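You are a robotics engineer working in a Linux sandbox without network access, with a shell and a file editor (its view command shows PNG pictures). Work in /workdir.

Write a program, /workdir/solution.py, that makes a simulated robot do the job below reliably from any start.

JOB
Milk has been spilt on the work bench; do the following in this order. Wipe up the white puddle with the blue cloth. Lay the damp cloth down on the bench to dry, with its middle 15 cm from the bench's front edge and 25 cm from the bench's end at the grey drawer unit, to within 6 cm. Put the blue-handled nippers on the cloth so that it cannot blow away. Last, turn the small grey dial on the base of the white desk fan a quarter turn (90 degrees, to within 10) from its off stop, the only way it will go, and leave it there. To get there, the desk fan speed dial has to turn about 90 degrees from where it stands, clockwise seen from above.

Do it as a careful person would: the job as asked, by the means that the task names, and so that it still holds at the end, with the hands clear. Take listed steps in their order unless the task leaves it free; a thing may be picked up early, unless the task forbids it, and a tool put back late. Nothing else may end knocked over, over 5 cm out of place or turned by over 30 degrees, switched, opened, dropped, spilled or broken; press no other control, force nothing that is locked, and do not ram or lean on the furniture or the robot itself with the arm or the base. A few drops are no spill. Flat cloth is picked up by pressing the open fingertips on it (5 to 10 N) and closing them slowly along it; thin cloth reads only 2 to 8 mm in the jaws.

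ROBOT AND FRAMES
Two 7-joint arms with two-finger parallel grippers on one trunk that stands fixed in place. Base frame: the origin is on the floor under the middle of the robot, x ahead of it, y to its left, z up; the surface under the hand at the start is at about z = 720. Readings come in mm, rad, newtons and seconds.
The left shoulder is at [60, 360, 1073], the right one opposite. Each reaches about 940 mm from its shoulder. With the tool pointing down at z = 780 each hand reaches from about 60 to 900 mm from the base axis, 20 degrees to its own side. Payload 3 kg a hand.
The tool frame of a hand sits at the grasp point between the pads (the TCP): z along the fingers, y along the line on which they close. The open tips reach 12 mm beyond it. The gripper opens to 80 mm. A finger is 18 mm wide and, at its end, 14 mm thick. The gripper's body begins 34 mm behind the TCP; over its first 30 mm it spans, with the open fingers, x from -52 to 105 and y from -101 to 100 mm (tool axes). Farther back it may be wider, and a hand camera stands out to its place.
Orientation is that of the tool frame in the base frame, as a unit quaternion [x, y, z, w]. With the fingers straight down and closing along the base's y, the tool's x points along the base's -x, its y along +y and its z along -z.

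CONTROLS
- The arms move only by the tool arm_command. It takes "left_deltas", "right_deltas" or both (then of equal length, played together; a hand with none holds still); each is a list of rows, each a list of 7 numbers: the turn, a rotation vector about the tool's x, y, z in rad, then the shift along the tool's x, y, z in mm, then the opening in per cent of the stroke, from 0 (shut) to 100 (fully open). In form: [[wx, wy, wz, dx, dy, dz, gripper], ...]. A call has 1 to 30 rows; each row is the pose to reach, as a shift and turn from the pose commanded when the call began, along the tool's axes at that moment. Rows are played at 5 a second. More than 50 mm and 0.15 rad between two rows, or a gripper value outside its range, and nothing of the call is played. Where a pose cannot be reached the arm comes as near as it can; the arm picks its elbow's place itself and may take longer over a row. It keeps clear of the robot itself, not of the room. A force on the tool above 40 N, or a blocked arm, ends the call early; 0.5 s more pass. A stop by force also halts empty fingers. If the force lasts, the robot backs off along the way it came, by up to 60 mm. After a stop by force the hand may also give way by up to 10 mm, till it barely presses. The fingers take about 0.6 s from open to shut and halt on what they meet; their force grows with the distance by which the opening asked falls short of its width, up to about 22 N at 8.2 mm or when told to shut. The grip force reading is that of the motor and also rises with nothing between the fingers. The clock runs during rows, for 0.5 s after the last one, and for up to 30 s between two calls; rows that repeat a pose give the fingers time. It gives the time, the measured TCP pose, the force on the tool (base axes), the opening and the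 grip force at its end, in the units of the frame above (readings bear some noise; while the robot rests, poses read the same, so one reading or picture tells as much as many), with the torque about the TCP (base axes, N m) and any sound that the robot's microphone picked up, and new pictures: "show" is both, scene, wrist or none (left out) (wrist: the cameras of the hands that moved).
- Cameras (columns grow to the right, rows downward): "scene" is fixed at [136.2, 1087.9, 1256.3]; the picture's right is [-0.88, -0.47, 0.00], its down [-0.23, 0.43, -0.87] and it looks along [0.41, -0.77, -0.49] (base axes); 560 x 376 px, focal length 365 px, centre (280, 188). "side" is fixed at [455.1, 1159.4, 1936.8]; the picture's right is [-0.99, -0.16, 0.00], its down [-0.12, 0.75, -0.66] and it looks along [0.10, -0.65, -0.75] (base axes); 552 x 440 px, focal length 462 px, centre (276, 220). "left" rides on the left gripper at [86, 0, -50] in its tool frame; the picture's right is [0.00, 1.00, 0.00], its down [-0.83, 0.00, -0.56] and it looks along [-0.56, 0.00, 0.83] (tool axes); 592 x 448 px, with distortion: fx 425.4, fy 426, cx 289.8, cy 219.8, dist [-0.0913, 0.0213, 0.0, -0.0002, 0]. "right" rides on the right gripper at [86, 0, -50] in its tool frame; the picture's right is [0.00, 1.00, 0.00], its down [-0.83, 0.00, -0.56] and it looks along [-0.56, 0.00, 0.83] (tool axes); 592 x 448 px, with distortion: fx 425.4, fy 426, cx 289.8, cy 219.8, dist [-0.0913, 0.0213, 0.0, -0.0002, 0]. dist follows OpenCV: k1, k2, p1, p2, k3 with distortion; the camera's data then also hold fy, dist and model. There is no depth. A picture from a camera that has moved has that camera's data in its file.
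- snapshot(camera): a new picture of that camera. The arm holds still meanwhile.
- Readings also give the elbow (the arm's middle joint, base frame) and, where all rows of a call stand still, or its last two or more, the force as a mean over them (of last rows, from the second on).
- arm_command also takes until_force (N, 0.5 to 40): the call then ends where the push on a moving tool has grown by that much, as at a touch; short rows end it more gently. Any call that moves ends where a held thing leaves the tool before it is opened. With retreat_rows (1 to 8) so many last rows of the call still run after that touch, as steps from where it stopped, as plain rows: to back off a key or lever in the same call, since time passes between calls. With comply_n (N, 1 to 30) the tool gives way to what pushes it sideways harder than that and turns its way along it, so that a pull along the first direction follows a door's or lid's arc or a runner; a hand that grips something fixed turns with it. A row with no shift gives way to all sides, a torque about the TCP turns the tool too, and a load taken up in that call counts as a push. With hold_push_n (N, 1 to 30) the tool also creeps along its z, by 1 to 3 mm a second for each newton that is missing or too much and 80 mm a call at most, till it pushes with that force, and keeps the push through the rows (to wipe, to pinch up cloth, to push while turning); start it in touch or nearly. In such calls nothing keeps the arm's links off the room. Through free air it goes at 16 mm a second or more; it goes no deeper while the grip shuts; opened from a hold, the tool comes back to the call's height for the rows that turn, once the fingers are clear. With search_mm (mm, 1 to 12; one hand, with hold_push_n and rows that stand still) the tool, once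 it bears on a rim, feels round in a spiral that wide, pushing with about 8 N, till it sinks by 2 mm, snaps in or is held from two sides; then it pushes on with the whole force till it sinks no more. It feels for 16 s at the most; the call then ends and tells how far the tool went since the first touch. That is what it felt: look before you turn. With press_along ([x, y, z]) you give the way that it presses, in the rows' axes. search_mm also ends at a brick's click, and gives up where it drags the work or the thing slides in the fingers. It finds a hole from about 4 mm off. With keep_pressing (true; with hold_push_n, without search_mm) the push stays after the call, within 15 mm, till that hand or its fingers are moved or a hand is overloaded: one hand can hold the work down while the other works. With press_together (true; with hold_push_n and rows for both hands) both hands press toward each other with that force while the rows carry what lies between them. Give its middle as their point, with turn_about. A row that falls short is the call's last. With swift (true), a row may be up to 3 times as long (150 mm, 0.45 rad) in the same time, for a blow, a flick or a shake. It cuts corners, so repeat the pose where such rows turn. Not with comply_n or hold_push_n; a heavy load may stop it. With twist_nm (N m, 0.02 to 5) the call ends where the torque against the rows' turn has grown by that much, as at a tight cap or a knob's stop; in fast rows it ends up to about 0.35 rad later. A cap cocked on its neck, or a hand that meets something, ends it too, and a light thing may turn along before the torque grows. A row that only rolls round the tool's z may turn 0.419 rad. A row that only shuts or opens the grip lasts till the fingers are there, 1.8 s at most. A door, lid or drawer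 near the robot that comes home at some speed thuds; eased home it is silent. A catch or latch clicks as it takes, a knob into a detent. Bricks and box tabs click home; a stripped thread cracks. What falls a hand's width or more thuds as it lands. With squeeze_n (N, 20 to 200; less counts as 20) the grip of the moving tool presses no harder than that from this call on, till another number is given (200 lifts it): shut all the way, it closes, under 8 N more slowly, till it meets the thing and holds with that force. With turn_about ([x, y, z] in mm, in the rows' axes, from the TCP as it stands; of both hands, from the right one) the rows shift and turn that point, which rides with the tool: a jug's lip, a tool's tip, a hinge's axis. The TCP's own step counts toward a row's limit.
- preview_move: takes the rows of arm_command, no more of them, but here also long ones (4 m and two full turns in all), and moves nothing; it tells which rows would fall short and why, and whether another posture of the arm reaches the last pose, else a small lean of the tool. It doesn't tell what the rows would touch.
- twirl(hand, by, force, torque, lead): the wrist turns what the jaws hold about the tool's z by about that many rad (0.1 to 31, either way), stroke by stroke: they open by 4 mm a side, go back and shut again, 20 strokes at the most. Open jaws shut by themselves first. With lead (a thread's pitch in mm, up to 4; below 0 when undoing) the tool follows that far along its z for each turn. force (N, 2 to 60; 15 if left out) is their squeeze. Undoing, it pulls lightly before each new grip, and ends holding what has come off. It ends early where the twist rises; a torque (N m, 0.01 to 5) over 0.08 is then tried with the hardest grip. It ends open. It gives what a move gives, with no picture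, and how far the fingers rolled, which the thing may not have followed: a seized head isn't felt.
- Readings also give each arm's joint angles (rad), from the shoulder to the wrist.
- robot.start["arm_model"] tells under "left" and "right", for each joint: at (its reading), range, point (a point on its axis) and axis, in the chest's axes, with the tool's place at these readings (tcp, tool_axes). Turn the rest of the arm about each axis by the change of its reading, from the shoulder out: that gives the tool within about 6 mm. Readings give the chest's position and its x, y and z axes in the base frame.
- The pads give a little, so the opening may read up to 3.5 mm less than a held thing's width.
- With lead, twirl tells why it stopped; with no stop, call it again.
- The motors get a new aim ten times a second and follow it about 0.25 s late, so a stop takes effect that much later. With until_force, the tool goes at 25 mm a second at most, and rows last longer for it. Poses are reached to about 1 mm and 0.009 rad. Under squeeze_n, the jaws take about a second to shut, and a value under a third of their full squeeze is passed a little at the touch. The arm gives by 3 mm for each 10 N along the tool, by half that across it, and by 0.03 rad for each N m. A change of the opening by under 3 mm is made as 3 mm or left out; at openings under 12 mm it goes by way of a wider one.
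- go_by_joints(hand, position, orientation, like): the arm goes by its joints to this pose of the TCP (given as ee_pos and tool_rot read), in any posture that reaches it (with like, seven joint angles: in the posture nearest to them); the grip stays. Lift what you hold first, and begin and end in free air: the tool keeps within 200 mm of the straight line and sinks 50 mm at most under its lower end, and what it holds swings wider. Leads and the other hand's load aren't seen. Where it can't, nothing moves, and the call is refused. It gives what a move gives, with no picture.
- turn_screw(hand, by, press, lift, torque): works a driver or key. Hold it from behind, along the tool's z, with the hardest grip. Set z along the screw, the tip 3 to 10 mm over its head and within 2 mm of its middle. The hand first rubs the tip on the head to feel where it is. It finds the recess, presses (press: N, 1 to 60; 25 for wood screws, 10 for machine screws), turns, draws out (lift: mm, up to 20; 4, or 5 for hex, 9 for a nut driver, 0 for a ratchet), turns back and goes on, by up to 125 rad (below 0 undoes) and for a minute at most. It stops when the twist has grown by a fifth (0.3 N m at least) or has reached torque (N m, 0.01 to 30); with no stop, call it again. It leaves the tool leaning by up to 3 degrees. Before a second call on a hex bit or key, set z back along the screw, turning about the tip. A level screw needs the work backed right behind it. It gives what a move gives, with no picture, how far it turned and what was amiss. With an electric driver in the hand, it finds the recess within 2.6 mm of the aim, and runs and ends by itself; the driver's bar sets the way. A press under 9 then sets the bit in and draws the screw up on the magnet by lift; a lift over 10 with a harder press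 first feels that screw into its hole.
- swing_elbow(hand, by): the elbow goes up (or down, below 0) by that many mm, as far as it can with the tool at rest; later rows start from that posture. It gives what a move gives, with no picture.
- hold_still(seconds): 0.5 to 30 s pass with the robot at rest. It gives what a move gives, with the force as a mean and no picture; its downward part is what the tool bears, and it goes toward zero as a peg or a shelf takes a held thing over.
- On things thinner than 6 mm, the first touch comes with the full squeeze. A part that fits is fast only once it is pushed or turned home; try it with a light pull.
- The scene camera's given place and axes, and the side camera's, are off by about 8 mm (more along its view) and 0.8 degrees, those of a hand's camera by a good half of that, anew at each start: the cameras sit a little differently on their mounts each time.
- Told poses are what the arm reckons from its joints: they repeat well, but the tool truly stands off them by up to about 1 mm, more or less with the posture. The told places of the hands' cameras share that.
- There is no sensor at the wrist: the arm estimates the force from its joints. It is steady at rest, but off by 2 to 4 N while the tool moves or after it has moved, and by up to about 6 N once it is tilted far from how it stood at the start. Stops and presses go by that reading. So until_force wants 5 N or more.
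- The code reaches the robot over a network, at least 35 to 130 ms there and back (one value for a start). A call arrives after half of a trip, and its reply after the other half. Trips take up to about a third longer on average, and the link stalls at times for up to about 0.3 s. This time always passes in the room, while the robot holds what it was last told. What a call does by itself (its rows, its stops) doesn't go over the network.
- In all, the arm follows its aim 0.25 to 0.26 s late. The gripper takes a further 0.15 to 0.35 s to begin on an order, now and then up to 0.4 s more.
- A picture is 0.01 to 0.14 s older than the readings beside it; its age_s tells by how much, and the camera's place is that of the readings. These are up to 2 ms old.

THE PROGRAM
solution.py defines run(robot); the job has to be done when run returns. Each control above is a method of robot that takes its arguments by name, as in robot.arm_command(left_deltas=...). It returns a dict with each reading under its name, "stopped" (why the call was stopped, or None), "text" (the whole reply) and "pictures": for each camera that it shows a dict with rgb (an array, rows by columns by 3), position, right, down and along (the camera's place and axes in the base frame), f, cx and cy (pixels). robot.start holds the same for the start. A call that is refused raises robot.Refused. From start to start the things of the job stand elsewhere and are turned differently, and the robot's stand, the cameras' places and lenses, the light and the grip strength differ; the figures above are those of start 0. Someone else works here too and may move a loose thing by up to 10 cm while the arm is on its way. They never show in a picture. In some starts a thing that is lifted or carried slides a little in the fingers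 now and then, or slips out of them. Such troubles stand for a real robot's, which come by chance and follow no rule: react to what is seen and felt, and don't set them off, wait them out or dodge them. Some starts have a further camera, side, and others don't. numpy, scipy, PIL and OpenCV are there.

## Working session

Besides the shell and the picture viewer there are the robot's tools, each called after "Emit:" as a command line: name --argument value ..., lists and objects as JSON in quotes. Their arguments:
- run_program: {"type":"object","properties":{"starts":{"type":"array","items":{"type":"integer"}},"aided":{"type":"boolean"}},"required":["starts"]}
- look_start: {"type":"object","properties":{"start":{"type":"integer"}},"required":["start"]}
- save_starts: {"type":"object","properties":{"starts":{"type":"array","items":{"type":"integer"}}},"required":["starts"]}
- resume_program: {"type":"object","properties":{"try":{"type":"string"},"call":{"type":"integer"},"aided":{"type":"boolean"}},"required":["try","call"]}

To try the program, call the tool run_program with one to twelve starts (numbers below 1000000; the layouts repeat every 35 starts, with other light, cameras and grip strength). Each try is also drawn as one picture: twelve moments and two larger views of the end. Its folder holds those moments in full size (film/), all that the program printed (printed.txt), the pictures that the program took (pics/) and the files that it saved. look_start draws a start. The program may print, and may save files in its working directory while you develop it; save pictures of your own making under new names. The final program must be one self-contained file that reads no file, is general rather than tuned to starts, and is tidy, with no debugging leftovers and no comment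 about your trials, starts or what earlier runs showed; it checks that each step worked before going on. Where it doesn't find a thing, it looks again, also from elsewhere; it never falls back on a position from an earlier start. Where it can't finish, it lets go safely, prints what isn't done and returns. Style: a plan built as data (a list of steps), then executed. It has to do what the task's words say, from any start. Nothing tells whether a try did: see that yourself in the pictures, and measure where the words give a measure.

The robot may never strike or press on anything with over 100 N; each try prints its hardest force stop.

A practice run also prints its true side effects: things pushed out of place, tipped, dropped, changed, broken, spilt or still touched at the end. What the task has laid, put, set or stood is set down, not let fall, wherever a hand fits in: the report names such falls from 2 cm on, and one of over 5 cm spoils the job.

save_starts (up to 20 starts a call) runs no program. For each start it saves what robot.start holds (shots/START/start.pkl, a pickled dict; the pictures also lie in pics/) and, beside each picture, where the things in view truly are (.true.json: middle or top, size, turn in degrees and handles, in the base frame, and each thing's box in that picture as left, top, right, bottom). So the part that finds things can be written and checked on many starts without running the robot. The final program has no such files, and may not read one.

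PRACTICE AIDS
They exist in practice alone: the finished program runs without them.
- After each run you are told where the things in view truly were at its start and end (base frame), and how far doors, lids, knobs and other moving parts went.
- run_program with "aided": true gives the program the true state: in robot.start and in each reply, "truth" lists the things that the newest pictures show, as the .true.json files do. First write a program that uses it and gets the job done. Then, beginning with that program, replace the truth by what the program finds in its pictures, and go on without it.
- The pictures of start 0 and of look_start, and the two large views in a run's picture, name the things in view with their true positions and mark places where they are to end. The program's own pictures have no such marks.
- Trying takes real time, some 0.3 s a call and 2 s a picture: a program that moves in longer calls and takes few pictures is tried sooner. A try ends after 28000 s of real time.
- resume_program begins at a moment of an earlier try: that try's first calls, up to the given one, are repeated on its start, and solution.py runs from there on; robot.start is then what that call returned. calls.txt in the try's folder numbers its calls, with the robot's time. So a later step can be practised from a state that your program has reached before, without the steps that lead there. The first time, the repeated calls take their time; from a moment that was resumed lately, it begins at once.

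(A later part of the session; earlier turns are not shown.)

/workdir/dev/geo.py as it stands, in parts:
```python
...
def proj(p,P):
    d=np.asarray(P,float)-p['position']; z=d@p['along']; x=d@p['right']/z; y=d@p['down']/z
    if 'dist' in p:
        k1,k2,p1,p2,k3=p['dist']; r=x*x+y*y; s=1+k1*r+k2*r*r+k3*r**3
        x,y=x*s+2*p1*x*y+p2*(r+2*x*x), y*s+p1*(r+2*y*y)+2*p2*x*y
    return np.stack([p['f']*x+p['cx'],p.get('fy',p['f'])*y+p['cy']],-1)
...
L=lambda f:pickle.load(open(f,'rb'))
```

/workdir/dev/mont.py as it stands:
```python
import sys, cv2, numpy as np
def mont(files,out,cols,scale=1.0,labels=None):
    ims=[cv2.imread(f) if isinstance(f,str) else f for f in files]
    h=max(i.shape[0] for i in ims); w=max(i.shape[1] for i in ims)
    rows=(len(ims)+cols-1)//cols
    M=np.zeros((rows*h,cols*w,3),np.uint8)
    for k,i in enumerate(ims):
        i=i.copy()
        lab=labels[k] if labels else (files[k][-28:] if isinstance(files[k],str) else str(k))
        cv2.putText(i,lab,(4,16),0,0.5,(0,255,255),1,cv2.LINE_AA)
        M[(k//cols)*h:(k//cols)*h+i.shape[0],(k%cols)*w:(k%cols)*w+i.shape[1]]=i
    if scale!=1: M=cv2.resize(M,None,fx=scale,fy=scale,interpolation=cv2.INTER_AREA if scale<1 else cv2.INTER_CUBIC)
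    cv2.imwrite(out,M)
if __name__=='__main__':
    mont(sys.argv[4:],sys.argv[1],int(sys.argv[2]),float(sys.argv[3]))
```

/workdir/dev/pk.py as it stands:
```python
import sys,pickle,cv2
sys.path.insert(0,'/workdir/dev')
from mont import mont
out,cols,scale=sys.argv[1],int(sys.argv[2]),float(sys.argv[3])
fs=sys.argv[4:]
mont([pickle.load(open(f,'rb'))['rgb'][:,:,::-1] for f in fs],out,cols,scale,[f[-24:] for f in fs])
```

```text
truly, at the start (base frame, mm): microfibre cloth middle [552.0, 248.0, 723.0], its own corners [[453.0, 352.0, 725.0], [448.0, 155.0, 723.0], [646.0, 148.0, 723.0], [652.0, 345.0, 724.0]], 100% lying open; bare front of the bench top [375.0, 130.0, 720.0], turned -90.0 degrees; blue end nippers middle [340.0, -184.0, 725.0], turned -119.0 degrees; desk fan speed dial middle [835.0, -300.0, 767.0], turned to 0.0 degrees (shut 0.0, open 120.0); desk fan vanes middle [863.0, -300.0, 985.0], turned to 0.0 degrees (shut 0.0, open 180.0); spare end of the long tie wire middle [525.0, 71.0, 720.0], turned to 0.0 degrees (shut -130.0, open 130.0); single notch middle [605.0, 70.0, 726.0], turned -90.0 degrees; single runner middle [650.0, 70.0, 742.0], turned -90.0 degrees; spare end of the long tie wire middle [546.0, 36.0, 720.0], turned 91.0 degrees; spare end of the long tie wire middle [566.0, 36.0, 720.0], turned 91.0 degrees; single notch middle [605.0, 25.0, 726.0], turned -75.0 degrees; handle of the blue end nippers middle [322.0, -176.0, 725.0], turned to 15.0 degrees (shut 0.0, open 15.0); single runner middle [650.0, 25.0, 742.0], turned -70.0 degrees; spare end of the long tie wire middle [527.0, -61.0, 720.0], turned -89.0 degrees; single notch middle [605.0, -20.0, 726.0], turned -60.0 degrees; spare end of the long tie wire middle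 [547.0, -61.0, 720.0], turned -89.0 degrees
truly, at the end (base frame, mm): microfibre cloth middle [552.0, 248.0, 723.0], its own corners [[453.0, 352.0, 725.0], [448.0, 155.0, 723.0], [646.0, 148.0, 723.0], [652.0, 345.0, 724.0]], 100% lying open; bare front of the bench top [375.0, 130.0, 720.0], turned -90.0 degrees; blue end nippers middle [340.0, -184.0, 725.0], turned -119.0 degrees; desk fan speed dial middle [835.0, -300.0, 767.0], turned to 0.0 degrees (shut 0.0, open 120.0); shaft with a handle middle [688.0, 350.0, 728.0], turned -177.0 degrees; single notch middle [605.0, 70.0, 726.0], turned -90.0 degrees; single runner middle [650.0, 70.0, 742.0], turned -90.0 degrees; umbrella shaft middle [722.0, 350.0, 724.0], turned 0.0 degrees; single notch middle [605.0, 25.0, 726.0], turned -75.0 degrees; single runner middle [650.0, 25.0, 742.0], turned -70.0 degrees; umbrella shaft middle [756.0, 350.0, 724.0], turned 0.0 degrees; single notch middle [605.0, -20.0, 726.0], turned -60.0 degrees; handle of the blue end nippers middle [322.0, -176.0, 725.0], turned to 15.0 degrees (shut 0.0, open 15.0); single runner middle [650.0, -20.0, 742.0], turned -50.0 degrees; spare end of the long tie wire middle [547.0, -61.0, 720.0], turned -89.0 degrees; spare end of the long tie wire middle [527.0, -96.0, 720.0], turned to 0.0 degrees (shut -130.0, open 130.0)
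truly, parts that move: desk fan speed dial turns from 0 (shut) to 120 (open) degrees: 0 at the start, 0 to 0 on the way, 0 at the end; desk fan vanes turns from 0 (shut) to 180 (open) degrees: 0 at the start, 0 to 0 on the way, 0 at the end; spare end of the long tie wire turns from -130 (shut) to 130 (open) degrees: 0 at the start, 0 to 0 on the way, 0 at the end; handle of the blue end nippers turns from 0 (shut) to 15 (open) degrees: 15 at the start, 15 to 15 on the way, 15 at the end; spare end of the long tie wire turns from -130 (shut) to 130 (open) degrees: 0 at the start, 0 to 0 on the way, 0 at the end; spare end of the long tie wire turns from -130 (shut) to 130 (open) degrees: 0 at the start, 0 to 0 on the way, 0 at the end; spare end of the long tie wire turns from -130 (shut) to 130 (open) degrees: 0 at the start, 0 to 0 on the way, 0 at the end; spare end of the long tie wire turns from -130 (shut) to 130 (open) degrees: 0 at the start, 0 to 0 on the way, 0 at the end
MOVED H1 umbrella shaft (array([722., 350., 724.]), 0.0) [756. 350. 724.] 0.0 t 29.6
MOVED H2 umbrella shaft (array([756., 350., 724.]), 0.0) [722. 350. 724.] 0.0 t 31.8
MOVED H2 umbrella shaft (array([722., 350., 724.]), 0.0) [756. 350. 724.] 0.0 t 31.8
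MOVED S umbrella shaft (array([756., 350., 724.]), 0.0) [722. 350. 724.] 0.0 t 33.5
MOVED S umbrella shaft (array([722., 350., 724.]), 0.0) [756. 350. 724.] 0.0 t 33.5
end 33.5

start 57: the program ran to its end; ended at 31 s after 27 calls; force stops 0; side effects: none; picture: runs/010_start57/film.png
truly, at the start (base frame, mm): microfibre cloth middle [553.0, 298.0, 723.0], its own corners [[453.0, 401.0, 725.0], [448.0, 204.0, 723.0], [646.0, 198.0, 723.0], [652.0, 395.0, 724.0]], 100% lying open; bare front of the bench top [375.0, 180.0, 720.0], turned -90.0 degrees; blue end nippers middle [529.0, -18.0, 726.0], turned -99.0 degrees; desk fan speed dial middle [835.0, -250.0, 767.0], turned to 0.0 degrees (shut 0.0, open 120.0); desk fan vanes middle [863.0, -250.0, 985.0], turned to 0.0 degrees (shut 0.0, open 180.0); single runner middle [650.0, 120.0, 742.0], turned -90.0 degrees; single notch middle [605.0, 120.0, 726.0], turned -90.0 degrees; single runner middle [650.0, 75.0, 742.0], turned -70.0 degrees; spare end of the long tie wire middle [565.0, 104.0, 720.0], turned to -0.0 degrees (shut -130.0, open 130.0); spare end of the long tie wire middle [545.0, 104.0, 720.0], turned to 0.0 degrees (shut -130.0, open 130.0); single notch middle [605.0, 75.0, 726.0], turned -75.0 degrees; spare end of the long tie wire middle [525.0, 104.0, 721.0], turned to 0.0 degrees (shut -130.0, open 130.0); spare end of the long tie wire middle [566.0, 86.0, 720.0], turned 91.0 degrees; spare end of the long tie wire middle [546.0, 86.0, 720.0], turned 91.0 degrees; single runner middle [650.0, 30.0, 742.0], turned -50.0 degrees; spare end of the long tie wire middle [527.0, -46.0, 721.0], turned to 0.0 degrees (shut -130.0, open 130.0)
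truly, at the end (base frame, mm): microfibre cloth middle [553.0, 298.0, 723.0], its own corners [[453.0, 401.0, 725.0], [448.0, 204.0, 723.0], [646.0, 198.0, 723.0], [652.0, 395.0, 724.0]], 100% lying open; bare front of the bench top [375.0, 180.0, 720.0], turned -90.0 degrees; blue end nippers middle [529.0, -18.0, 726.0], turned -99.0 degrees; desk fan speed dial middle [835.0, -250.0, 767.0], turned to 0.0 degrees (shut 0.0, open 120.0); shaft with a handle middle [688.0, 400.0, 728.0], turned -177.0 degrees; single notch middle [605.0, 120.0, 726.0], turned -90.0 degrees; single runner middle [650.0, 120.0, 742.0], turned -90.0 degrees; umbrella shaft middle [723.0, 400.0, 724.0], turned 0.0 degrees; single notch middle [605.0, 75.0, 726.0], turned -75.0 degrees; single runner middle [650.0, 75.0, 742.0], turned -70.0 degrees; umbrella shaft middle [757.0, 400.0, 724.0], turned 0.0 degrees; single notch middle [605.0, 30.0, 726.0], turned -60.0 degrees; single runner middle [650.0, 30.0, 742.0], turned -50.0 degrees; handle of the blue end nippers middle [509.0, -17.0, 725.0], turned to 15.0 degrees (shut 0.0, open 15.0); spare end of the long tie wire middle [547.0, -46.0, 720.0], turned to 0.0 degrees (shut -130.0, open 130.0); white tub middle [750.0, 40.0, 753.0], turned -90.0 degrees
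truly, parts that move: desk fan speed dial turns from 0 (shut) to 120 (open) degrees: 0 at the start, 0 to 0 on the way, 0 at the end; desk fan vanes turns from 0 (shut) to 180 (open) degrees: 0 at the start, 0 to 0 on the way, 0 at the end; spare end of the long tie wire turns from -130 (shut) to 130 (open) degrees: -0 at the start, -0 to -0 on the way, -0 at the end; spare end of the long tie wire turns from -130 (shut) to 130 (open) degrees: 0 at the start, 0 to 0 on the way, 0 at the end; spare end of the long tie wire turns from -130 (shut) to 130 (open) degrees: 0 at the start, 0 to 0 on the way, 0 at the end; spare end of the long tie wire turns from -130 (shut) to 130 (open) degrees: 0 at the start, 0 to 0 on the way, 0 at the end; handle of the blue end nippers turns from 0 (shut) to 15 (open) degrees: 15 at the start, 15 to 15 on the way, 15 at the end; spare end of the long tie wire turns from -130 (shut) to 130 (open) degrees: 0 at the start, 0 to 0 on the way, 0 at the end
end 30.7

start 60: the program ran to its end; ended at 32 s after 27 calls; force stops 0; side effects: none; picture: runs/010_start60/film.png
truly, at the start (base frame, mm): microfibre cloth middle [502.0, 98.0, 723.0], its own corners [[403.0, 202.0, 725.0], [398.0, 5.0, 723.0], [596.0, -2.0, 723.0], [602.0, 195.0, 724.0]], 100% lying open; bare front of the bench top [325.0, -20.0, 720.0], turned -90.0 degrees; blue end nippers middle [355.0, -392.0, 725.0], turned -106.0 degrees; desk fan speed dial middle [785.0, -450.0, 767.0], turned to 0.0 degrees (shut 0.0, open 120.0); handle of the blue end nippers middle [335.0, -388.0, 725.0], turned to 15.0 degrees (shut 0.0, open 15.0); spare end of the long tie wire middle [497.0, -211.0, 720.0], turned -89.0 degrees; green tub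 middle [670.0, -290.0, 753.0], turned -90.0 degrees; single notch middle [555.0, -170.0, 726.0], turned -60.0 degrees; desk fan vanes middle [813.0, -450.0, 985.0], turned to 0.0 degrees (shut 0.0, open 180.0); single runner middle [600.0, -170.0, 742.0], turned -50.0 degrees; single notch middle [555.0, -125.0, 726.0], turned -75.0 degrees; spare end of the long tie wire middle [495.0, -96.0, 720.0], turned to -0.0 degrees (shut -130.0, open 130.0); single runner middle [600.0, -125.0, 742.0], turned -70.0 degrees
truly, at the end (base frame, mm): microfibre cloth middle [502.0, 98.0, 723.0], its own corners [[403.0, 202.0, 725.0], [398.0, 5.0, 723.0], [596.0, -2.0, 723.0], [602.0, 195.0, 724.0]], 100% lying open; bare front of the bench top [325.0, -20.0, 720.0], turned -90.0 degrees; blue end nippers middle [355.0, -392.0, 725.0], turned -106.0 degrees; desk fan speed dial middle [785.0, -450.0, 767.0], turned to 0.0 degrees (shut 0.0, open 120.0); single notch middle [555.0, -80.0, 726.0], turned -90.0 degrees; shaft with a handle middle [638.0, 200.0, 728.0], turned -177.0 degrees; single runner middle [600.0, -80.0, 742.0], turned -90.0 degrees; handle of the blue end nippers middle [335.0, -388.0, 725.0], turned to 15.0 degrees (shut 0.0, open 15.0); umbrella shaft middle [672.0, 200.0, 724.0], turned 0.0 degrees; single notch middle [555.0, -125.0, 726.0], turned -75.0 degrees; single runner middle [600.0, -125.0, 742.0], turned -70.0 degrees; umbrella shaft middle [706.0, 200.0, 724.0], turned 0.0 degrees; single notch middle [555.0, -170.0, 726.0], turned -60.0 degrees; single runner middle [600.0, -170.0, 742.0], turned -50.0 degrees; parts scale tare button middle [784.0, 15.0, 739.0], slid to -0.0 (shut 0.0, open 2.0); white tub middle [700.0, -160.0, 753.0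], turned -90.0 degrees
truly, parts that move: desk fan speed dial turns from 0 (shut) to 120 (open) degrees: 0 at the start, 0 to 0 on the way, 0 at the end; handle of the blue end nippers turns from 0 (shut) to 15 (open) degrees: 15 at the start, 15 to 15 on the way, 15 at the end; desk fan vanes turns from 0 (shut) to 180 (open) degrees: 0 at the start, 0 to 0 on the way, 0 at the end; spare end of the long tie wire turns from -130 (shut) to 130 (open) degrees: -0 at the start, -0 to -0 on the way, -0 at the end; spare end of the long tie wire turns from -130 (shut) to 130 (open) degrees: 0 at the start, 0 to 0 on the way, 0 at the end; spare end of the long tie wire turns from -130 (shut) to 130 (open) degrees: 0 at the start, 0 to 0 on the way, 0 at the end; spare end of the long tie wire turns from -130 (shut) to 130 (open) degrees: 0 at the start, 0 to 0 on the way, 0 at the end; spare end of the long tie wire turns from -130 (shut) to 130 (open) degrees: 0 at the start, 0 to 0 on the way, 0 at the end
MOVED H1 umbrella shaft (array([672., 200., 724.]), 0.0) [706. 200. 724.] 0.0 t 27.6
MOVED H2 umbrella shaft (array([706., 200., 724.]), 0.0) [672. 200. 724.] 0.0 t 29.0
MOVED H2 umbrella shaft (array([672., 200., 724.]), 0.0) [706. 200. 724.] 0.0 t 29.0
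MOVED S umbrella shaft (array([706., 200., 724.]), 0.0) [672. 200. 724.] 0.0 t 31.4
MOVED S umbrella shaft (array([672., 200., 724.]), 0.0) [706. 200. 724.] 0.0 t 31.4
end 31.4

start 63: the program ran to its end; ended at 30 s after 27 calls; force stops 0; side effects: none; picture: runs/010_start63/film.png
truly, at the start (base frame, mm): microfibre cloth middle [552.0, 148.0, 723.0], its own corners [[453.0, 252.0, 725.0], [448.0, 55.0, 723.0], [646.0, 48.0, 723.0], [652.0, 245.0, 724.0]], 100% lying open; bare front of the bench top [375.0, 30.0, 720.0], turned -90.0 degrees; blue end nippers middle [388.0, -375.0, 725.0], turned 68.0 degrees; desk fan speed dial middle [835.0, -400.0, 767.0], turned to 0.0 degrees (shut 0.0, open 120.0); desk fan vanes middle [863.0, -400.0, 985.0], turned to 0.0 degrees (shut 0.0, open 180.0); spare end of the long tie wire middle [545.0, -29.0, 720.0], turned to 0.0 degrees (shut -130.0, open 130.0); spare end of the long tie wire middle [525.0, -29.0, 720.0], turned to 0.0 degrees (shut -130.0, open 130.0); single notch middle [605.0, -30.0, 726.0], turned -90.0 degrees; single runner middle [650.0, -30.0, 742.0], turned -90.0 degrees; spare end of the long tie wire middle [545.0, -46.0, 720.0], turned to -0.0 degrees (shut -130.0, open 130.0); spare end of the long tie wire middle [565.0, -46.0, 720.0], turned to -0.0 degrees (shut -130.0, open 130.0); spare end of the long tie wire middle [546.0, -64.0, 720.0], turned 91.0 degrees; spare end of the long tie wire middle [526.0, -64.0, 720.0], turned 91.0 degrees; single notch middle [605.0, -75.0, 726.0], turned -75.0 degrees; single runner middle [650.0, -75.0, 742.0], turned -70.0 degrees; handle of the blue end nippers middle [407.0, -381.0, 725.0], turned to 15.0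 degrees (shut 0.0, open 15.0)
truly, at the end (base frame, mm): microfibre cloth middle [552.0, 148.0, 723.0], its own corners [[453.0, 252.0, 725.0], [448.0, 55.0, 723.0], [646.0, 48.0, 723.0], [652.0, 245.0, 724.0]], 100% lying open; bare front of the bench top [375.0, 30.0, 720.0], turned -90.0 degrees; blue end nippers middle [388.0, -375.0, 725.0], turned 68.0 degrees; desk fan speed dial middle [835.0, -400.0, 767.0], turned to 0.0 degrees (shut 0.0, open 120.0); single notch middle [605.0, -30.0, 726.0], turned -90.0 degrees; shaft with a handle middle [688.0, 250.0, 728.0], turned -177.0 degrees; handle of the blue end nippers middle [407.0, -381.0, 725.0], turned to 15.0 degrees (shut 0.0, open 15.0); single runner middle [650.0, -30.0, 742.0], turned -90.0 degrees; umbrella shaft middle [722.0, 250.0, 724.0], turned 0.0 degrees; single notch middle [605.0, -75.0, 726.0], turned -75.0 degrees; single runner middle [650.0, -75.0, 742.0], turned -70.0 degrees; umbrella shaft middle [756.0, 250.0, 724.0], turned 0.0 degrees; single notch middle [605.0, -120.0, 726.0], turned -60.0 degrees; single runner middle [650.0, -120.0, 742.0], turned -50.0 degrees; spare end of the long tie wire middle [527.0, -179.0, 720.0], turned to 0.0 degrees (shut -130.0, open 130.0); white tub middle [750.0, -110.0, 753.0], turned -90.0 degrees
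truly, parts that move: desk fan speed dial turns from 0 (shut) to 120 (open) degrees: 0 at the start, 0 to 0 on the way, 0 at the end; desk fan vanes turns from 0 (shut) to 180 (open) degrees: 0 at the start, 0 to 0 on the way, 0 at the end; spare end of the long tie wire turns from -130 (shut) to 130 (open) degrees: 0 at the start, 0 to 0 on the way, 0 at the end; spare end of the long tie wire turns from -130 (shut) to 130 (open) degrees: 0 at the start, 0 to 0 on the way, 0 at the end; spare end of the long tie wire turns from -130 (shut) to 130 (open) degrees: -0 at the start, -0 to -0 on the way, -0 at the end; spare end of the long tie wire turns from -130 (shut) to 130 (open) degrees: -0 at the start, -0 to -0 on the way, -0 at the end; handle of the blue end nippers turns from 0 (shut) to 15 (open) degrees: 15 at the start, 15 to 15 on the way, 15 at the end; spare end of the long tie wire turns from -130 (shut) to 130 (open) degrees: 0 at the start, 0 to 0 on the way, 0 at the end
MOVED H1 umbrella shaft (array([722., 250., 724.]), 0.0) [756. 250. 724.] 0.0 t 26.8
MOVED H2 umbrella shaft (array([756., 250., 724.]), 0.0) [722. 250. 724.] 0.0 t 28.1
MOVED H2 umbrella shaft (array([722., 250., 724.]), 0.0) [756. 250. 724.] 0.0 t 28.1
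MOVED S umbrella shaft (array([756., 250., 724.]), 0.0) [722. 250. 724.] 0.0 t 30.0
MOVED S umbrella shaft (array([722., 250., 724.]), 0.0) [756. 250. 724.] 0.0 t 30.0
end 30.0

start 65: the program ran to its end; ended at 31 s after 27 calls; force stops 0; side effects: none; picture: runs/010_start65/film.png
truly, at the start (base frame, mm): microfibre cloth middle [553.0, 198.0, 723.0], its own corners [[453.0, 301.0, 725.0], [448.0, 104.0, 723.0], [646.0, 98.0, 723.0], [652.0, 295.0, 724.0]], 100% lying open; bare front of the bench top [375.0, 80.0, 720.0], turned -90.0 degrees; blue end nippers middle [518.0, -127.0, 726.0], turned -175.0 degrees; desk fan speed dial middle [835.0, -350.0, 767.0], turned to 0.0 degrees (shut 0.0, open 120.0); desk fan vanes middle [863.0, -350.0, 985.0], turned to 0.0 degrees (shut 0.0, open 180.0); spare end of the long tie wire middle [527.0, -146.0, 720.0], turned to -0.0 degrees (shut -130.0, open 130.0); spare end of the long tie wire middle [547.0, -146.0, 720.0], turned to 0.0 degrees (shut -130.0, open 130.0); handle of the blue end nippers middle [515.0, -107.0, 725.0], turned to 15.0 degrees (shut 0.0, open 15.0); green tub middle [720.0, -190.0, 753.0], turned -90.0 degrees; spare end of the long tie wire middle [545.0, 21.0, 720.0], turned to 0.0 degrees (shut -130.0, open 130.0); single notch middle [605.0, -70.0, 726.0], turned -60.0 degrees; single notch middle [605.0, 20.0, 726.0], turned -90.0 degrees; single runner middle [650.0, -70.0, 742.0], turned -50.0 degrees; single runner middle [650.0, 20.0, 742.0], turned -90.0 degrees; spare end of the long tie wire middle [545.0, 4.0, 720.0], turned to -0.0 degrees (shut -130.0, open 130.0); shaft with a handle middle [688.0, 300.0, 728.0], turned -177.0 degrees
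truly, at the end (base frame, mm): microfibre cloth middle [553.0, 198.0, 723.0], its own corners [[453.0, 301.0, 725.0], [448.0, 104.0, 723.0], [646.0, 98.0, 723.0], [652.0, 295.0, 724.0]], 100% lying open; bare front of the bench top [375.0, 80.0, 720.0], turned -90.0 degrees; blue end nippers middle [518.0, -127.0, 726.0], turned -175.0 degrees; desk fan speed dial middle [835.0, -350.0, 767.0], turned to 0.0 degrees (shut 0.0, open 120.0); shaft with a handle middle [688.0, 300.0, 728.0], turned -177.0 degrees; single notch middle [605.0, 20.0, 726.0], turned -90.0 degrees; single runner middle [650.0, 20.0, 742.0], turned -90.0 degrees; umbrella shaft middle [723.0, 300.0, 724.0], turned 0.0 degrees; single notch middle [605.0, -25.0, 726.0], turned -75.0 degrees; single runner middle [650.0, -25.0, 742.0], turned -70.0 degrees; umbrella shaft middle [757.0, 300.0, 724.0], turned 0.0 degrees; single notch middle [605.0, -70.0, 726.0], turned -60.0 degrees; single runner middle [650.0, -70.0, 742.0], turned -50.0 degrees; handle of the blue end nippers middle [515.0, -107.0, 725.0], turned to 15.0 degrees (shut 0.0, open 15.0); spare end of the long tie wire middle [527.0, -146.0, 720.0], turned to -0.0 degrees (shut -130.0, open 130.0); white tub middle [750.0, -60.0, 753.0], turned -90.0 degrees
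truly, parts that move: desk fan speed dial turns from 0 (shut) to 120 (open) degrees: 0 at the start, 0 to 0 on the way, 0 at the end; desk fan vanes turns from 0 (shut) to 180 (open) degrees: 0 at the start, 0 to 0 on the way, 0 at the end; spare end of the long tie wire turns from -130 (shut) to 130 (open) degrees: -0 at the start, -0 to -0 on the way, -0 at the end; spare end of the long tie wire turns from -130 (shut) to 130 (open) degrees: 0 at the start, 0 to 0 on the way, 0 at the end; handle of the blue end nippers turns from 0 (shut) to 15 (open) degrees: 15 at the start, 15 to 15 on the way, 15 at the end; spare end of the long tie wire turns from -130 (shut) to 130 (open) degrees: 0 at the start, 0 to 0 on the way, 0 at the end; spare end of the long tie wire turns from -130 (shut) to 130 (open) degrees: -0 at the start, -0 to -0 on the way, -0 at the end; spare end of the long tie wire turns from -130 (shut) to 130 (open) degrees: -0 at the start, -0 to -0 on the way, -0 at the end
MOVED A umbrella shaft (array([723., 300., 724.]), 0.0) [757. 300. 724.] 0.0 t 1.6
MOVED H1 umbrella shaft (array([757., 300., 724.]), 0.0) [723. 300. 724.] 0.0 t 27.9
end 31.1

start 68: the program ran to its end; ended at 32 s after 27 calls; force stops 0; side effects: none; picture: runs/010_start68/film.png
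truly, at the start (base frame, mm): microfibre cloth middle [553.0, 148.0, 723.0], its own corners [[453.0, 251.0, 725.0], [448.0, 54.0, 723.0], [646.0, 48.0, 723.0], [652.0, 245.0, 724.0]], 100% lying open; bare front of the bench top [375.0, 30.0, 720.0], turned -90.0 degrees; blue end nippers middle [728.0, -381.0, 725.0], turned -72.0 degrees; desk fan speed dial middle [835.0, -400.0, 767.0], turned to 0.0 degrees (shut 0.0, open 120.0); desk fan vanes middle [863.0, -400.0, 985.0], turned to 0.0 degrees (shut 0.0, open 180.0); single runner middle [650.0, -30.0, 742.0], turned -90.0 degrees; handle of the blue end nippers middle [710.0, -389.0, 725.0], turned to 15.0 degrees (shut 0.0, open 15.0); single notch middle [605.0, -30.0, 726.0], turned -90.0 degrees; spare end of the long tie wire middle [565.0, -29.0, 720.0], turned to 0.0 degrees (shut -130.0, open 130.0); spare end of the long tie wire middle [545.0, -29.0, 720.0], turned to 0.0 degrees (shut -130.0, open 130.0); spare end of the long tie wire middle [525.0, -29.0, 720.0], turned to 0.0 degrees (shut -130.0, open 130.0); spare end of the long tie wire middle [545.0, -46.0, 720.0], turned to -0.0 degrees (shut -130.0, open 130.0); spare end of the long tie wire middle [525.0, -46.0, 720.0], turned to -0.0 degrees (shut -130.0, open 130.0); shaft with a handle middle [688.0, 250.0, 728.0], turned -177.0 degrees; single runner middle [650.0, -75.0, 742.0], turned -70.0 degrees; spare end of the long tie wire middle [566.0, -64.0, 720.0], turned 91.0 degrees
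truly, at the end (base frame, mm): microfibre cloth middle [553.0, 148.0, 723.0], its own corners [[453.0, 251.0, 725.0], [448.0, 54.0, 723.0], [646.0, 48.0, 723.0], [652.0, 245.0, 724.0]], 100% lying open; bare front of the bench top [375.0, 30.0, 720.0], turned -90.0 degrees; blue end nippers middle [728.0, -381.0, 725.0], turned -72.0 degrees; desk fan speed dial middle [835.0, -400.0, 767.0], turned to 0.0 degrees (shut 0.0, open 120.0); shaft with a handle middle [688.0, 250.0, 728.0], turned -177.0 degrees; single notch middle [605.0, -30.0, 726.0], turned -90.0 degrees; single runner middle [650.0, -30.0, 742.0], turned -90.0 degrees; umbrella shaft middle [723.0, 250.0, 724.0], turned 0.0 degrees; single notch middle [605.0, -75.0, 726.0], turned -75.0 degrees; single runner middle [650.0, -75.0, 742.0], turned -70.0 degrees; umbrella shaft middle [757.0, 250.0, 724.0], turned 0.0 degrees; single notch middle [605.0, -120.0, 726.0], turned -60.0 degrees; single runner middle [650.0, -120.0, 742.0], turned -50.0 degrees; parts scale tare button middle [834.0, 65.0, 739.0], slid to -0.0 (shut 0.0, open 2.0); handle of the blue end nippers middle [710.0, -389.0, 725.0], turned to 15.0 degrees (shut 0.0, open 15.0); spare end of the long tie wire middle [547.0, -179.0, 720.0], turned to 0.0 degrees (shut -130.0, open 130.0)
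truly, parts that move: desk fan speed dial turns from 0 (shut) to 120 (open) degrees: 0 at the start, 0 to 0 on the way, 0 at the end; desk fan vanes turns from 0 (shut) to 180 (open) degrees: 0 at the start, 0 to 0 on the way, 0 at the end; handle of the blue end nippers turns from 0 (shut) to 15 (open) degrees: 15 at the start, 15 to 15 on the way, 15 at the end; spare end of the long tie wire turns from -130 (shut) to 130 (open) degrees: 0 at the start, 0 to 0 on the way, 0 at the end; spare end of the long tie wire turns from -130 (shut) to 130 (open) degrees: 0 at the start, 0 to 0 on the way, 0 at the end; spare end of the long tie wire turns from -130 (shut) to 130 (open) degrees: 0 at the start, 0 to 0 on the way, 0 at the end; spare end of the long tie wire turns from -130 (shut) to 130 (open) degrees: -0 at the start, -0 to -0 on the way, -0 at the end; spare end of the long tie wire turns from -130 (shut) to 130 (open) degrees: -0 at the start, -0 to -0 on the way, -0 at the end
MOVED H1 umbrella shaft (array([723., 250., 724.]), 0.0) [757. 250. 724.] 0.0 t 28.9
MOVED H2 umbrella shaft (array([757., 250., 724.]), 0.0) [723. 250. 724.] 0.0 t 30.3
MOVED H2 umbrella shaft (array([723., 250., 724.]), 0.0) [757. 250. 724.] 0.0 t 30.3
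MOVED S umbrella shaft (array([757., 250., 724.]), 0.0) [723. 250. 724.] 0.0 t 32.1
MOVED S umbrella shaft (array([723., 250., 724.]), 0.0) [757. 250. 724.] 0.0 t 32.1
end 32.1

start 79: the program ran to its end; ended at 31 s after 27 calls; force stops 0; side effects: none; picture: runs/010_start79/film.png
truly, at the start (base frame, mm): microfibre cloth middle [502.0, 298.0, 723.0], its own corners [[403.0, 402.0, 725.0], [398.0, 205.0, 723.0], [596.0, 198.0, 723.0], [602.0, 395.0, 724.0]], 100% lying open; bare front of the bench top [325.0, 180.0, 720.0], turned -90.0 degrees; blue end nippers middle [627.0, -273.0, 725.0], turned -86.0 degrees; desk fan speed dial middle [785.0, -250.0, 767.0], turned to 0.0 degrees (shut 0.0, open 120.0); desk fan vanes middle [813.0, -250.0, 985.0], turned to 0.0 degrees (shut 0.0, open 180.0); single runner middle [600.0, 120.0, 742.0], turned -90.0 degrees; single notch middle [555.0, 120.0, 726.0], turned -90.0 degrees; spare end of the long tie wire middle [515.0, 121.0, 720.0], turned to 0.0 degrees (shut -130.0, open 130.0); spare end of the long tie wire middle [495.0, 121.0, 720.0], turned to 0.0 degrees (shut -130.0, open 130.0); spare end of the long tie wire middle [515.0, 104.0, 720.0], turned to -0.0 degrees (shut -130.0, open 130.0); spare end of the long tie wire middle [475.0, 121.0, 720.0], turned to 0.0 degrees (shut -130.0, open 130.0); spare end of the long tie wire middle [495.0, 104.0, 720.0], turned to -0.0 degrees (shut -130.0, open 130.0); single runner middle [600.0, 75.0, 742.0], turned -70.0 degrees; spare end of the long tie wire middle [475.0, 104.0, 720.0], turned to -0.0 degrees (shut -130.0, open 130.0); single notch middle [555.0, 75.0, 726.0], turned -75.0 degrees; spare end of the long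 tie wire middle [496.0, 86.0, 720.0], turned 91.0 degrees
truly, at the end (base frame, mm): microfibre cloth middle [502.0, 298.0, 723.0], its own corners [[403.0, 402.0, 725.0], [398.0, 205.0, 723.0], [596.0, 198.0, 723.0], [602.0, 395.0, 724.0]], 100% lying open; bare front of the bench top [325.0, 180.0, 720.0], turned -90.0 degrees; blue end nippers middle [627.0, -273.0, 725.0], turned -86.0 degrees; desk fan speed dial middle [785.0, -250.0, 767.0], turned to 0.0 degrees (shut 0.0, open 120.0); single notch middle [555.0, 120.0, 726.0], turned -90.0 degrees; shaft with a handle middle [638.0, 400.0, 728.0], turned -177.0 degrees; single runner middle [600.0, 120.0, 742.0], turned -90.0 degrees; umbrella shaft middle [672.0, 400.0, 724.0], turned 0.0 degrees; single notch middle [555.0, 75.0, 726.0], turned -75.0 degrees; single runner middle [600.0, 75.0, 742.0], turned -70.0 degrees; umbrella shaft middle [706.0, 400.0, 724.0], turned 0.0 degrees; handle of the blue end nippers middle [608.0, -276.0, 725.0], turned to 15.0 degrees (shut 0.0, open 15.0); single notch middle [555.0, 30.0, 726.0], turned -60.0 degrees; single runner middle [600.0, 30.0, 742.0], turned -50.0 degrees; parts scale tare button middle [784.0, 215.0, 739.0], slid to -0.0 (shut 0.0, open 2.0); white tub middle [700.0, 40.0, 753.0], turned -90.0 degrees
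truly, parts that move: desk fan speed dial turns from 0 (shut) to 120 (open) degrees: 0 at the start, 0 to 0 on the way, 0 at the end; desk fan vanes turns from 0 (shut) to 180 (open) degrees: 0 at the start, 0 to 0 on the way, 0 at the end; spare end of the long tie wire turns from -130 (shut) to 130 (open) degrees: 0 at the start, 0 to 0 on the way, 0 at the end; spare end of the long tie wire turns from -130 (shut) to 130 (open) degrees: 0 at the start, 0 to 0 on the way, 0 at the end; spare end of the long tie wire turns from -130 (shut) to 130 (open) degrees: -0 at the start, -0 to -0 on the way, -0 at the end; spare end of the long tie wire turns from -130 (shut) to 130 (open) degrees: 0 at the start, 0 to 0 on the way, 0 at the end; spare end of the long tie wire turns from -130 (shut) to 130 (open) degrees: -0 at the start, -0 to -0 on the way, -0 at the end; spare end of the long tie wire turns from -130 (shut) to 130 (open) degrees: -0 at the start, -0 to -0 on the way, -0 at the end
MOVED V2 umbrella shaft (array([672., 400., 724.]), 0.0) [706. 400. 724.] 0.0 t 10.0
MOVED D1 umbrella shaft (array([706., 400., 724.]), 0.0) [672. 400. 724.] 0.0 t 17.8
MOVED H1 umbrella shaft (array([672., 400., 724.]), 0.0) [706. 400. 724.] 0.0 t 27.4
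MOVED H2 umbrella shaft (array([706., 400., 724.]), 0.0) [672. 400. 724.] 0.0 t 28.7
MOVED H2 umbrella shaft (array([672., 400., 724.]), 0.0) [706. 400. 724.] 0.0 t 28.7
MOVED S umbrella shaft (array([706., 400., 724.]), 0.0) [672. 400. 724.] 0.0 t 30.4
MOVED S umbrella shaft (array([672., 400., 724.]), 0.0) [706. 400. 724.] 0.0 t 30.4
end 30.4
```

```bash
cd /workdir; python3 dev/pk.py view/a.png 4 0.75 runs/010_start68/{A,B,V1,V2,V3,V4,D1,D2,N1,H1,H2}.pkl; python3 dev/pk.py view/b.png 4 0.6 runs/010_start*/V1.pkl
```

```text
(no output)
```

View /workdir/view/a.png

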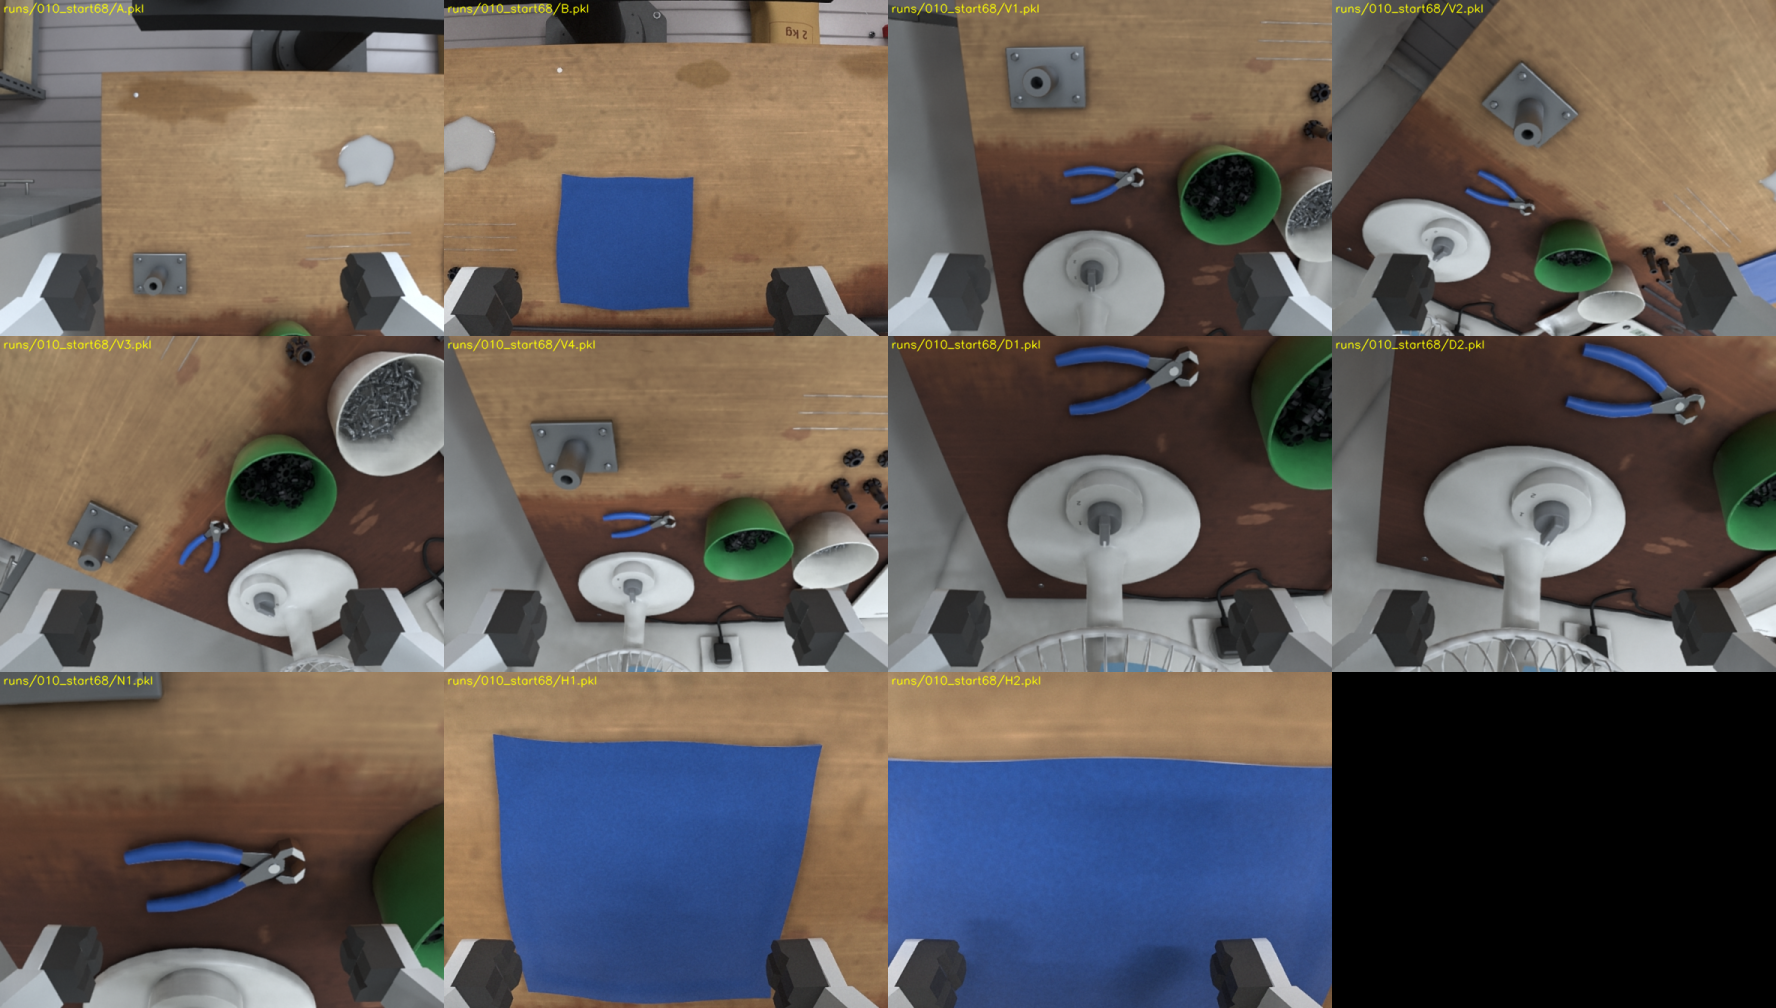

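View /workdir/view/b.png

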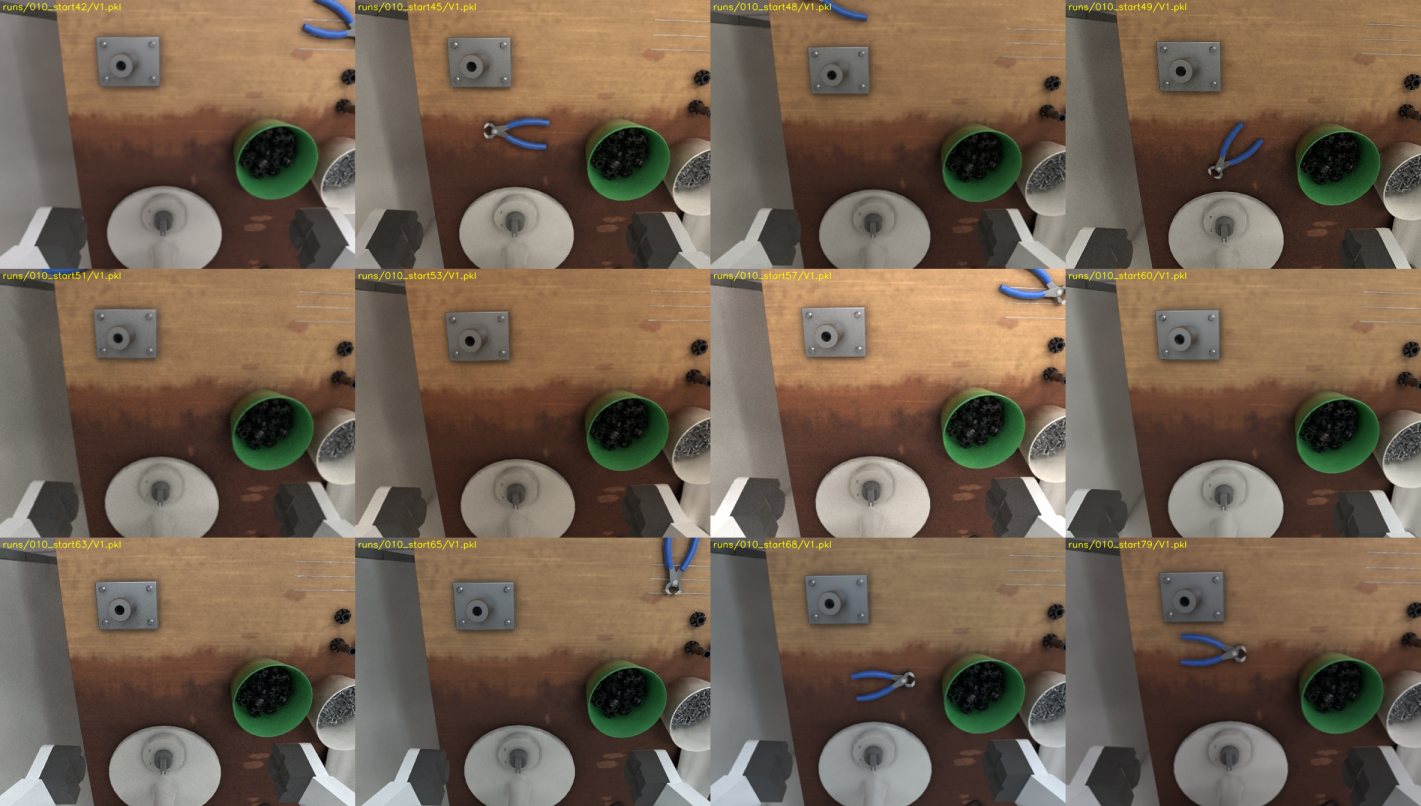

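```bash
cd /workdir; cat > /tmp/t.py <<'E'
import sys,glob; sys.path.insert(0,'/workdir/dev')
from geo import *
S=dict(light=('V1',520,-230,720),dark=('V1',860,-420,720),dark2=('V1',790,-390,720),mid=('V1',680,-420,720),fan=('V1',880,-240,742),dial=('D1',830,-292,770),plate=('V1',570,-325,726),tub=('V1',760,-140,770),wall=('V1',700,-520,720),puddle=('A',395,-25,721),floor=('A',220,-400,720),cloth=('B',553,248,725),Bwood=('B',400,300,720),stain=('A',300,-330,720))
for k,(v,x,y,z) in S.items():
    out=[]
    for d in sorted(glob.glob('runs/010_*')):
        s=int(d.split('start')[1])%35; T=L(f'shots/{s}/start.pkl'); import json
        top=[t for t in json.load(open(f'shots/{s}/pics/000_scene.true.json'))['things'] if t['name'].startswith('bare')][0]['top']
        p=L(f'{d}/{v}.pkl'); u=proj(p,[x+top[0]-375,y+top[1]-130,z]).astype(int)
        if not(3<u[0]<588 and 3<u[1]<444): continue
        c=p['rgb'][u[1]-2:u[1]+3,u[0]-2:u[0]+3].reshape(-1,3).mean(0)+4
        out.append([np.log(c[0]/c[2]),np.log(c[0]/c[1]),np.log(c[1]/c[2]),c.mean()])
    out=np.array(out); print('%7s'%k,'R/B %.2f..%.2f  R/G %.2f..%.2f  G/B %.2f..%.2f  V %.0f..%.0f'%tuple(np.c_[out.min(0),out.max(0)].ravel()))
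E
python3 /tmp/t.py
```

```text
  light R/B 0.44..0.66  R/G 0.18..0.29  G/B 0.26..0.37  V 111..181
   dark R/B 0.45..0.71  R/G 0.34..0.46  G/B 0.11..0.25  V 41..60
  dark2 R/B 0.42..0.71  R/G 0.33..0.46  G/B 0.09..0.25  V 42..64
    mid R/B 0.63..0.81  R/G 0.35..0.45  G/B 0.25..0.37  V 64..101
    fan R/B -0.04..0.17  R/G -0.03..0.07  G/B -0.01..0.10  V 149..208
   dial R/B -0.09..0.13  R/G -0.05..0.05  G/B -0.04..0.08  V 64..100
  plate R/B -0.12..0.10  R/G -0.06..0.04  G/B -0.06..0.06  V 89..162
    tub R/B -0.34..-0.10  R/G -0.88..-0.77  G/B 0.53..0.67  V 33..72
   wall R/B -0.04..0.19  R/G -0.02..0.09  G/B -0.01..0.10  V 95..134
 puddle R/B -0.07..0.14  R/G -0.03..0.06  G/B -0.03..0.07  V 156..209
  floor R/B -0.04..0.19  R/G -0.00..0.12  G/B -0.04..0.10  V 23..151
  cloth R/B -1.19..-0.93  R/G -0.58..-0.43  G/B -0.63..-0.51  V 76..121
  Bwood R/B 0.42..0.68  R/G 0.15..0.28  G/B 0.26..0.39  V 124..172
  stain R/B 0.56..0.78  R/G 0.24..0.35  G/B 0.31..0.43  V 89..131
```

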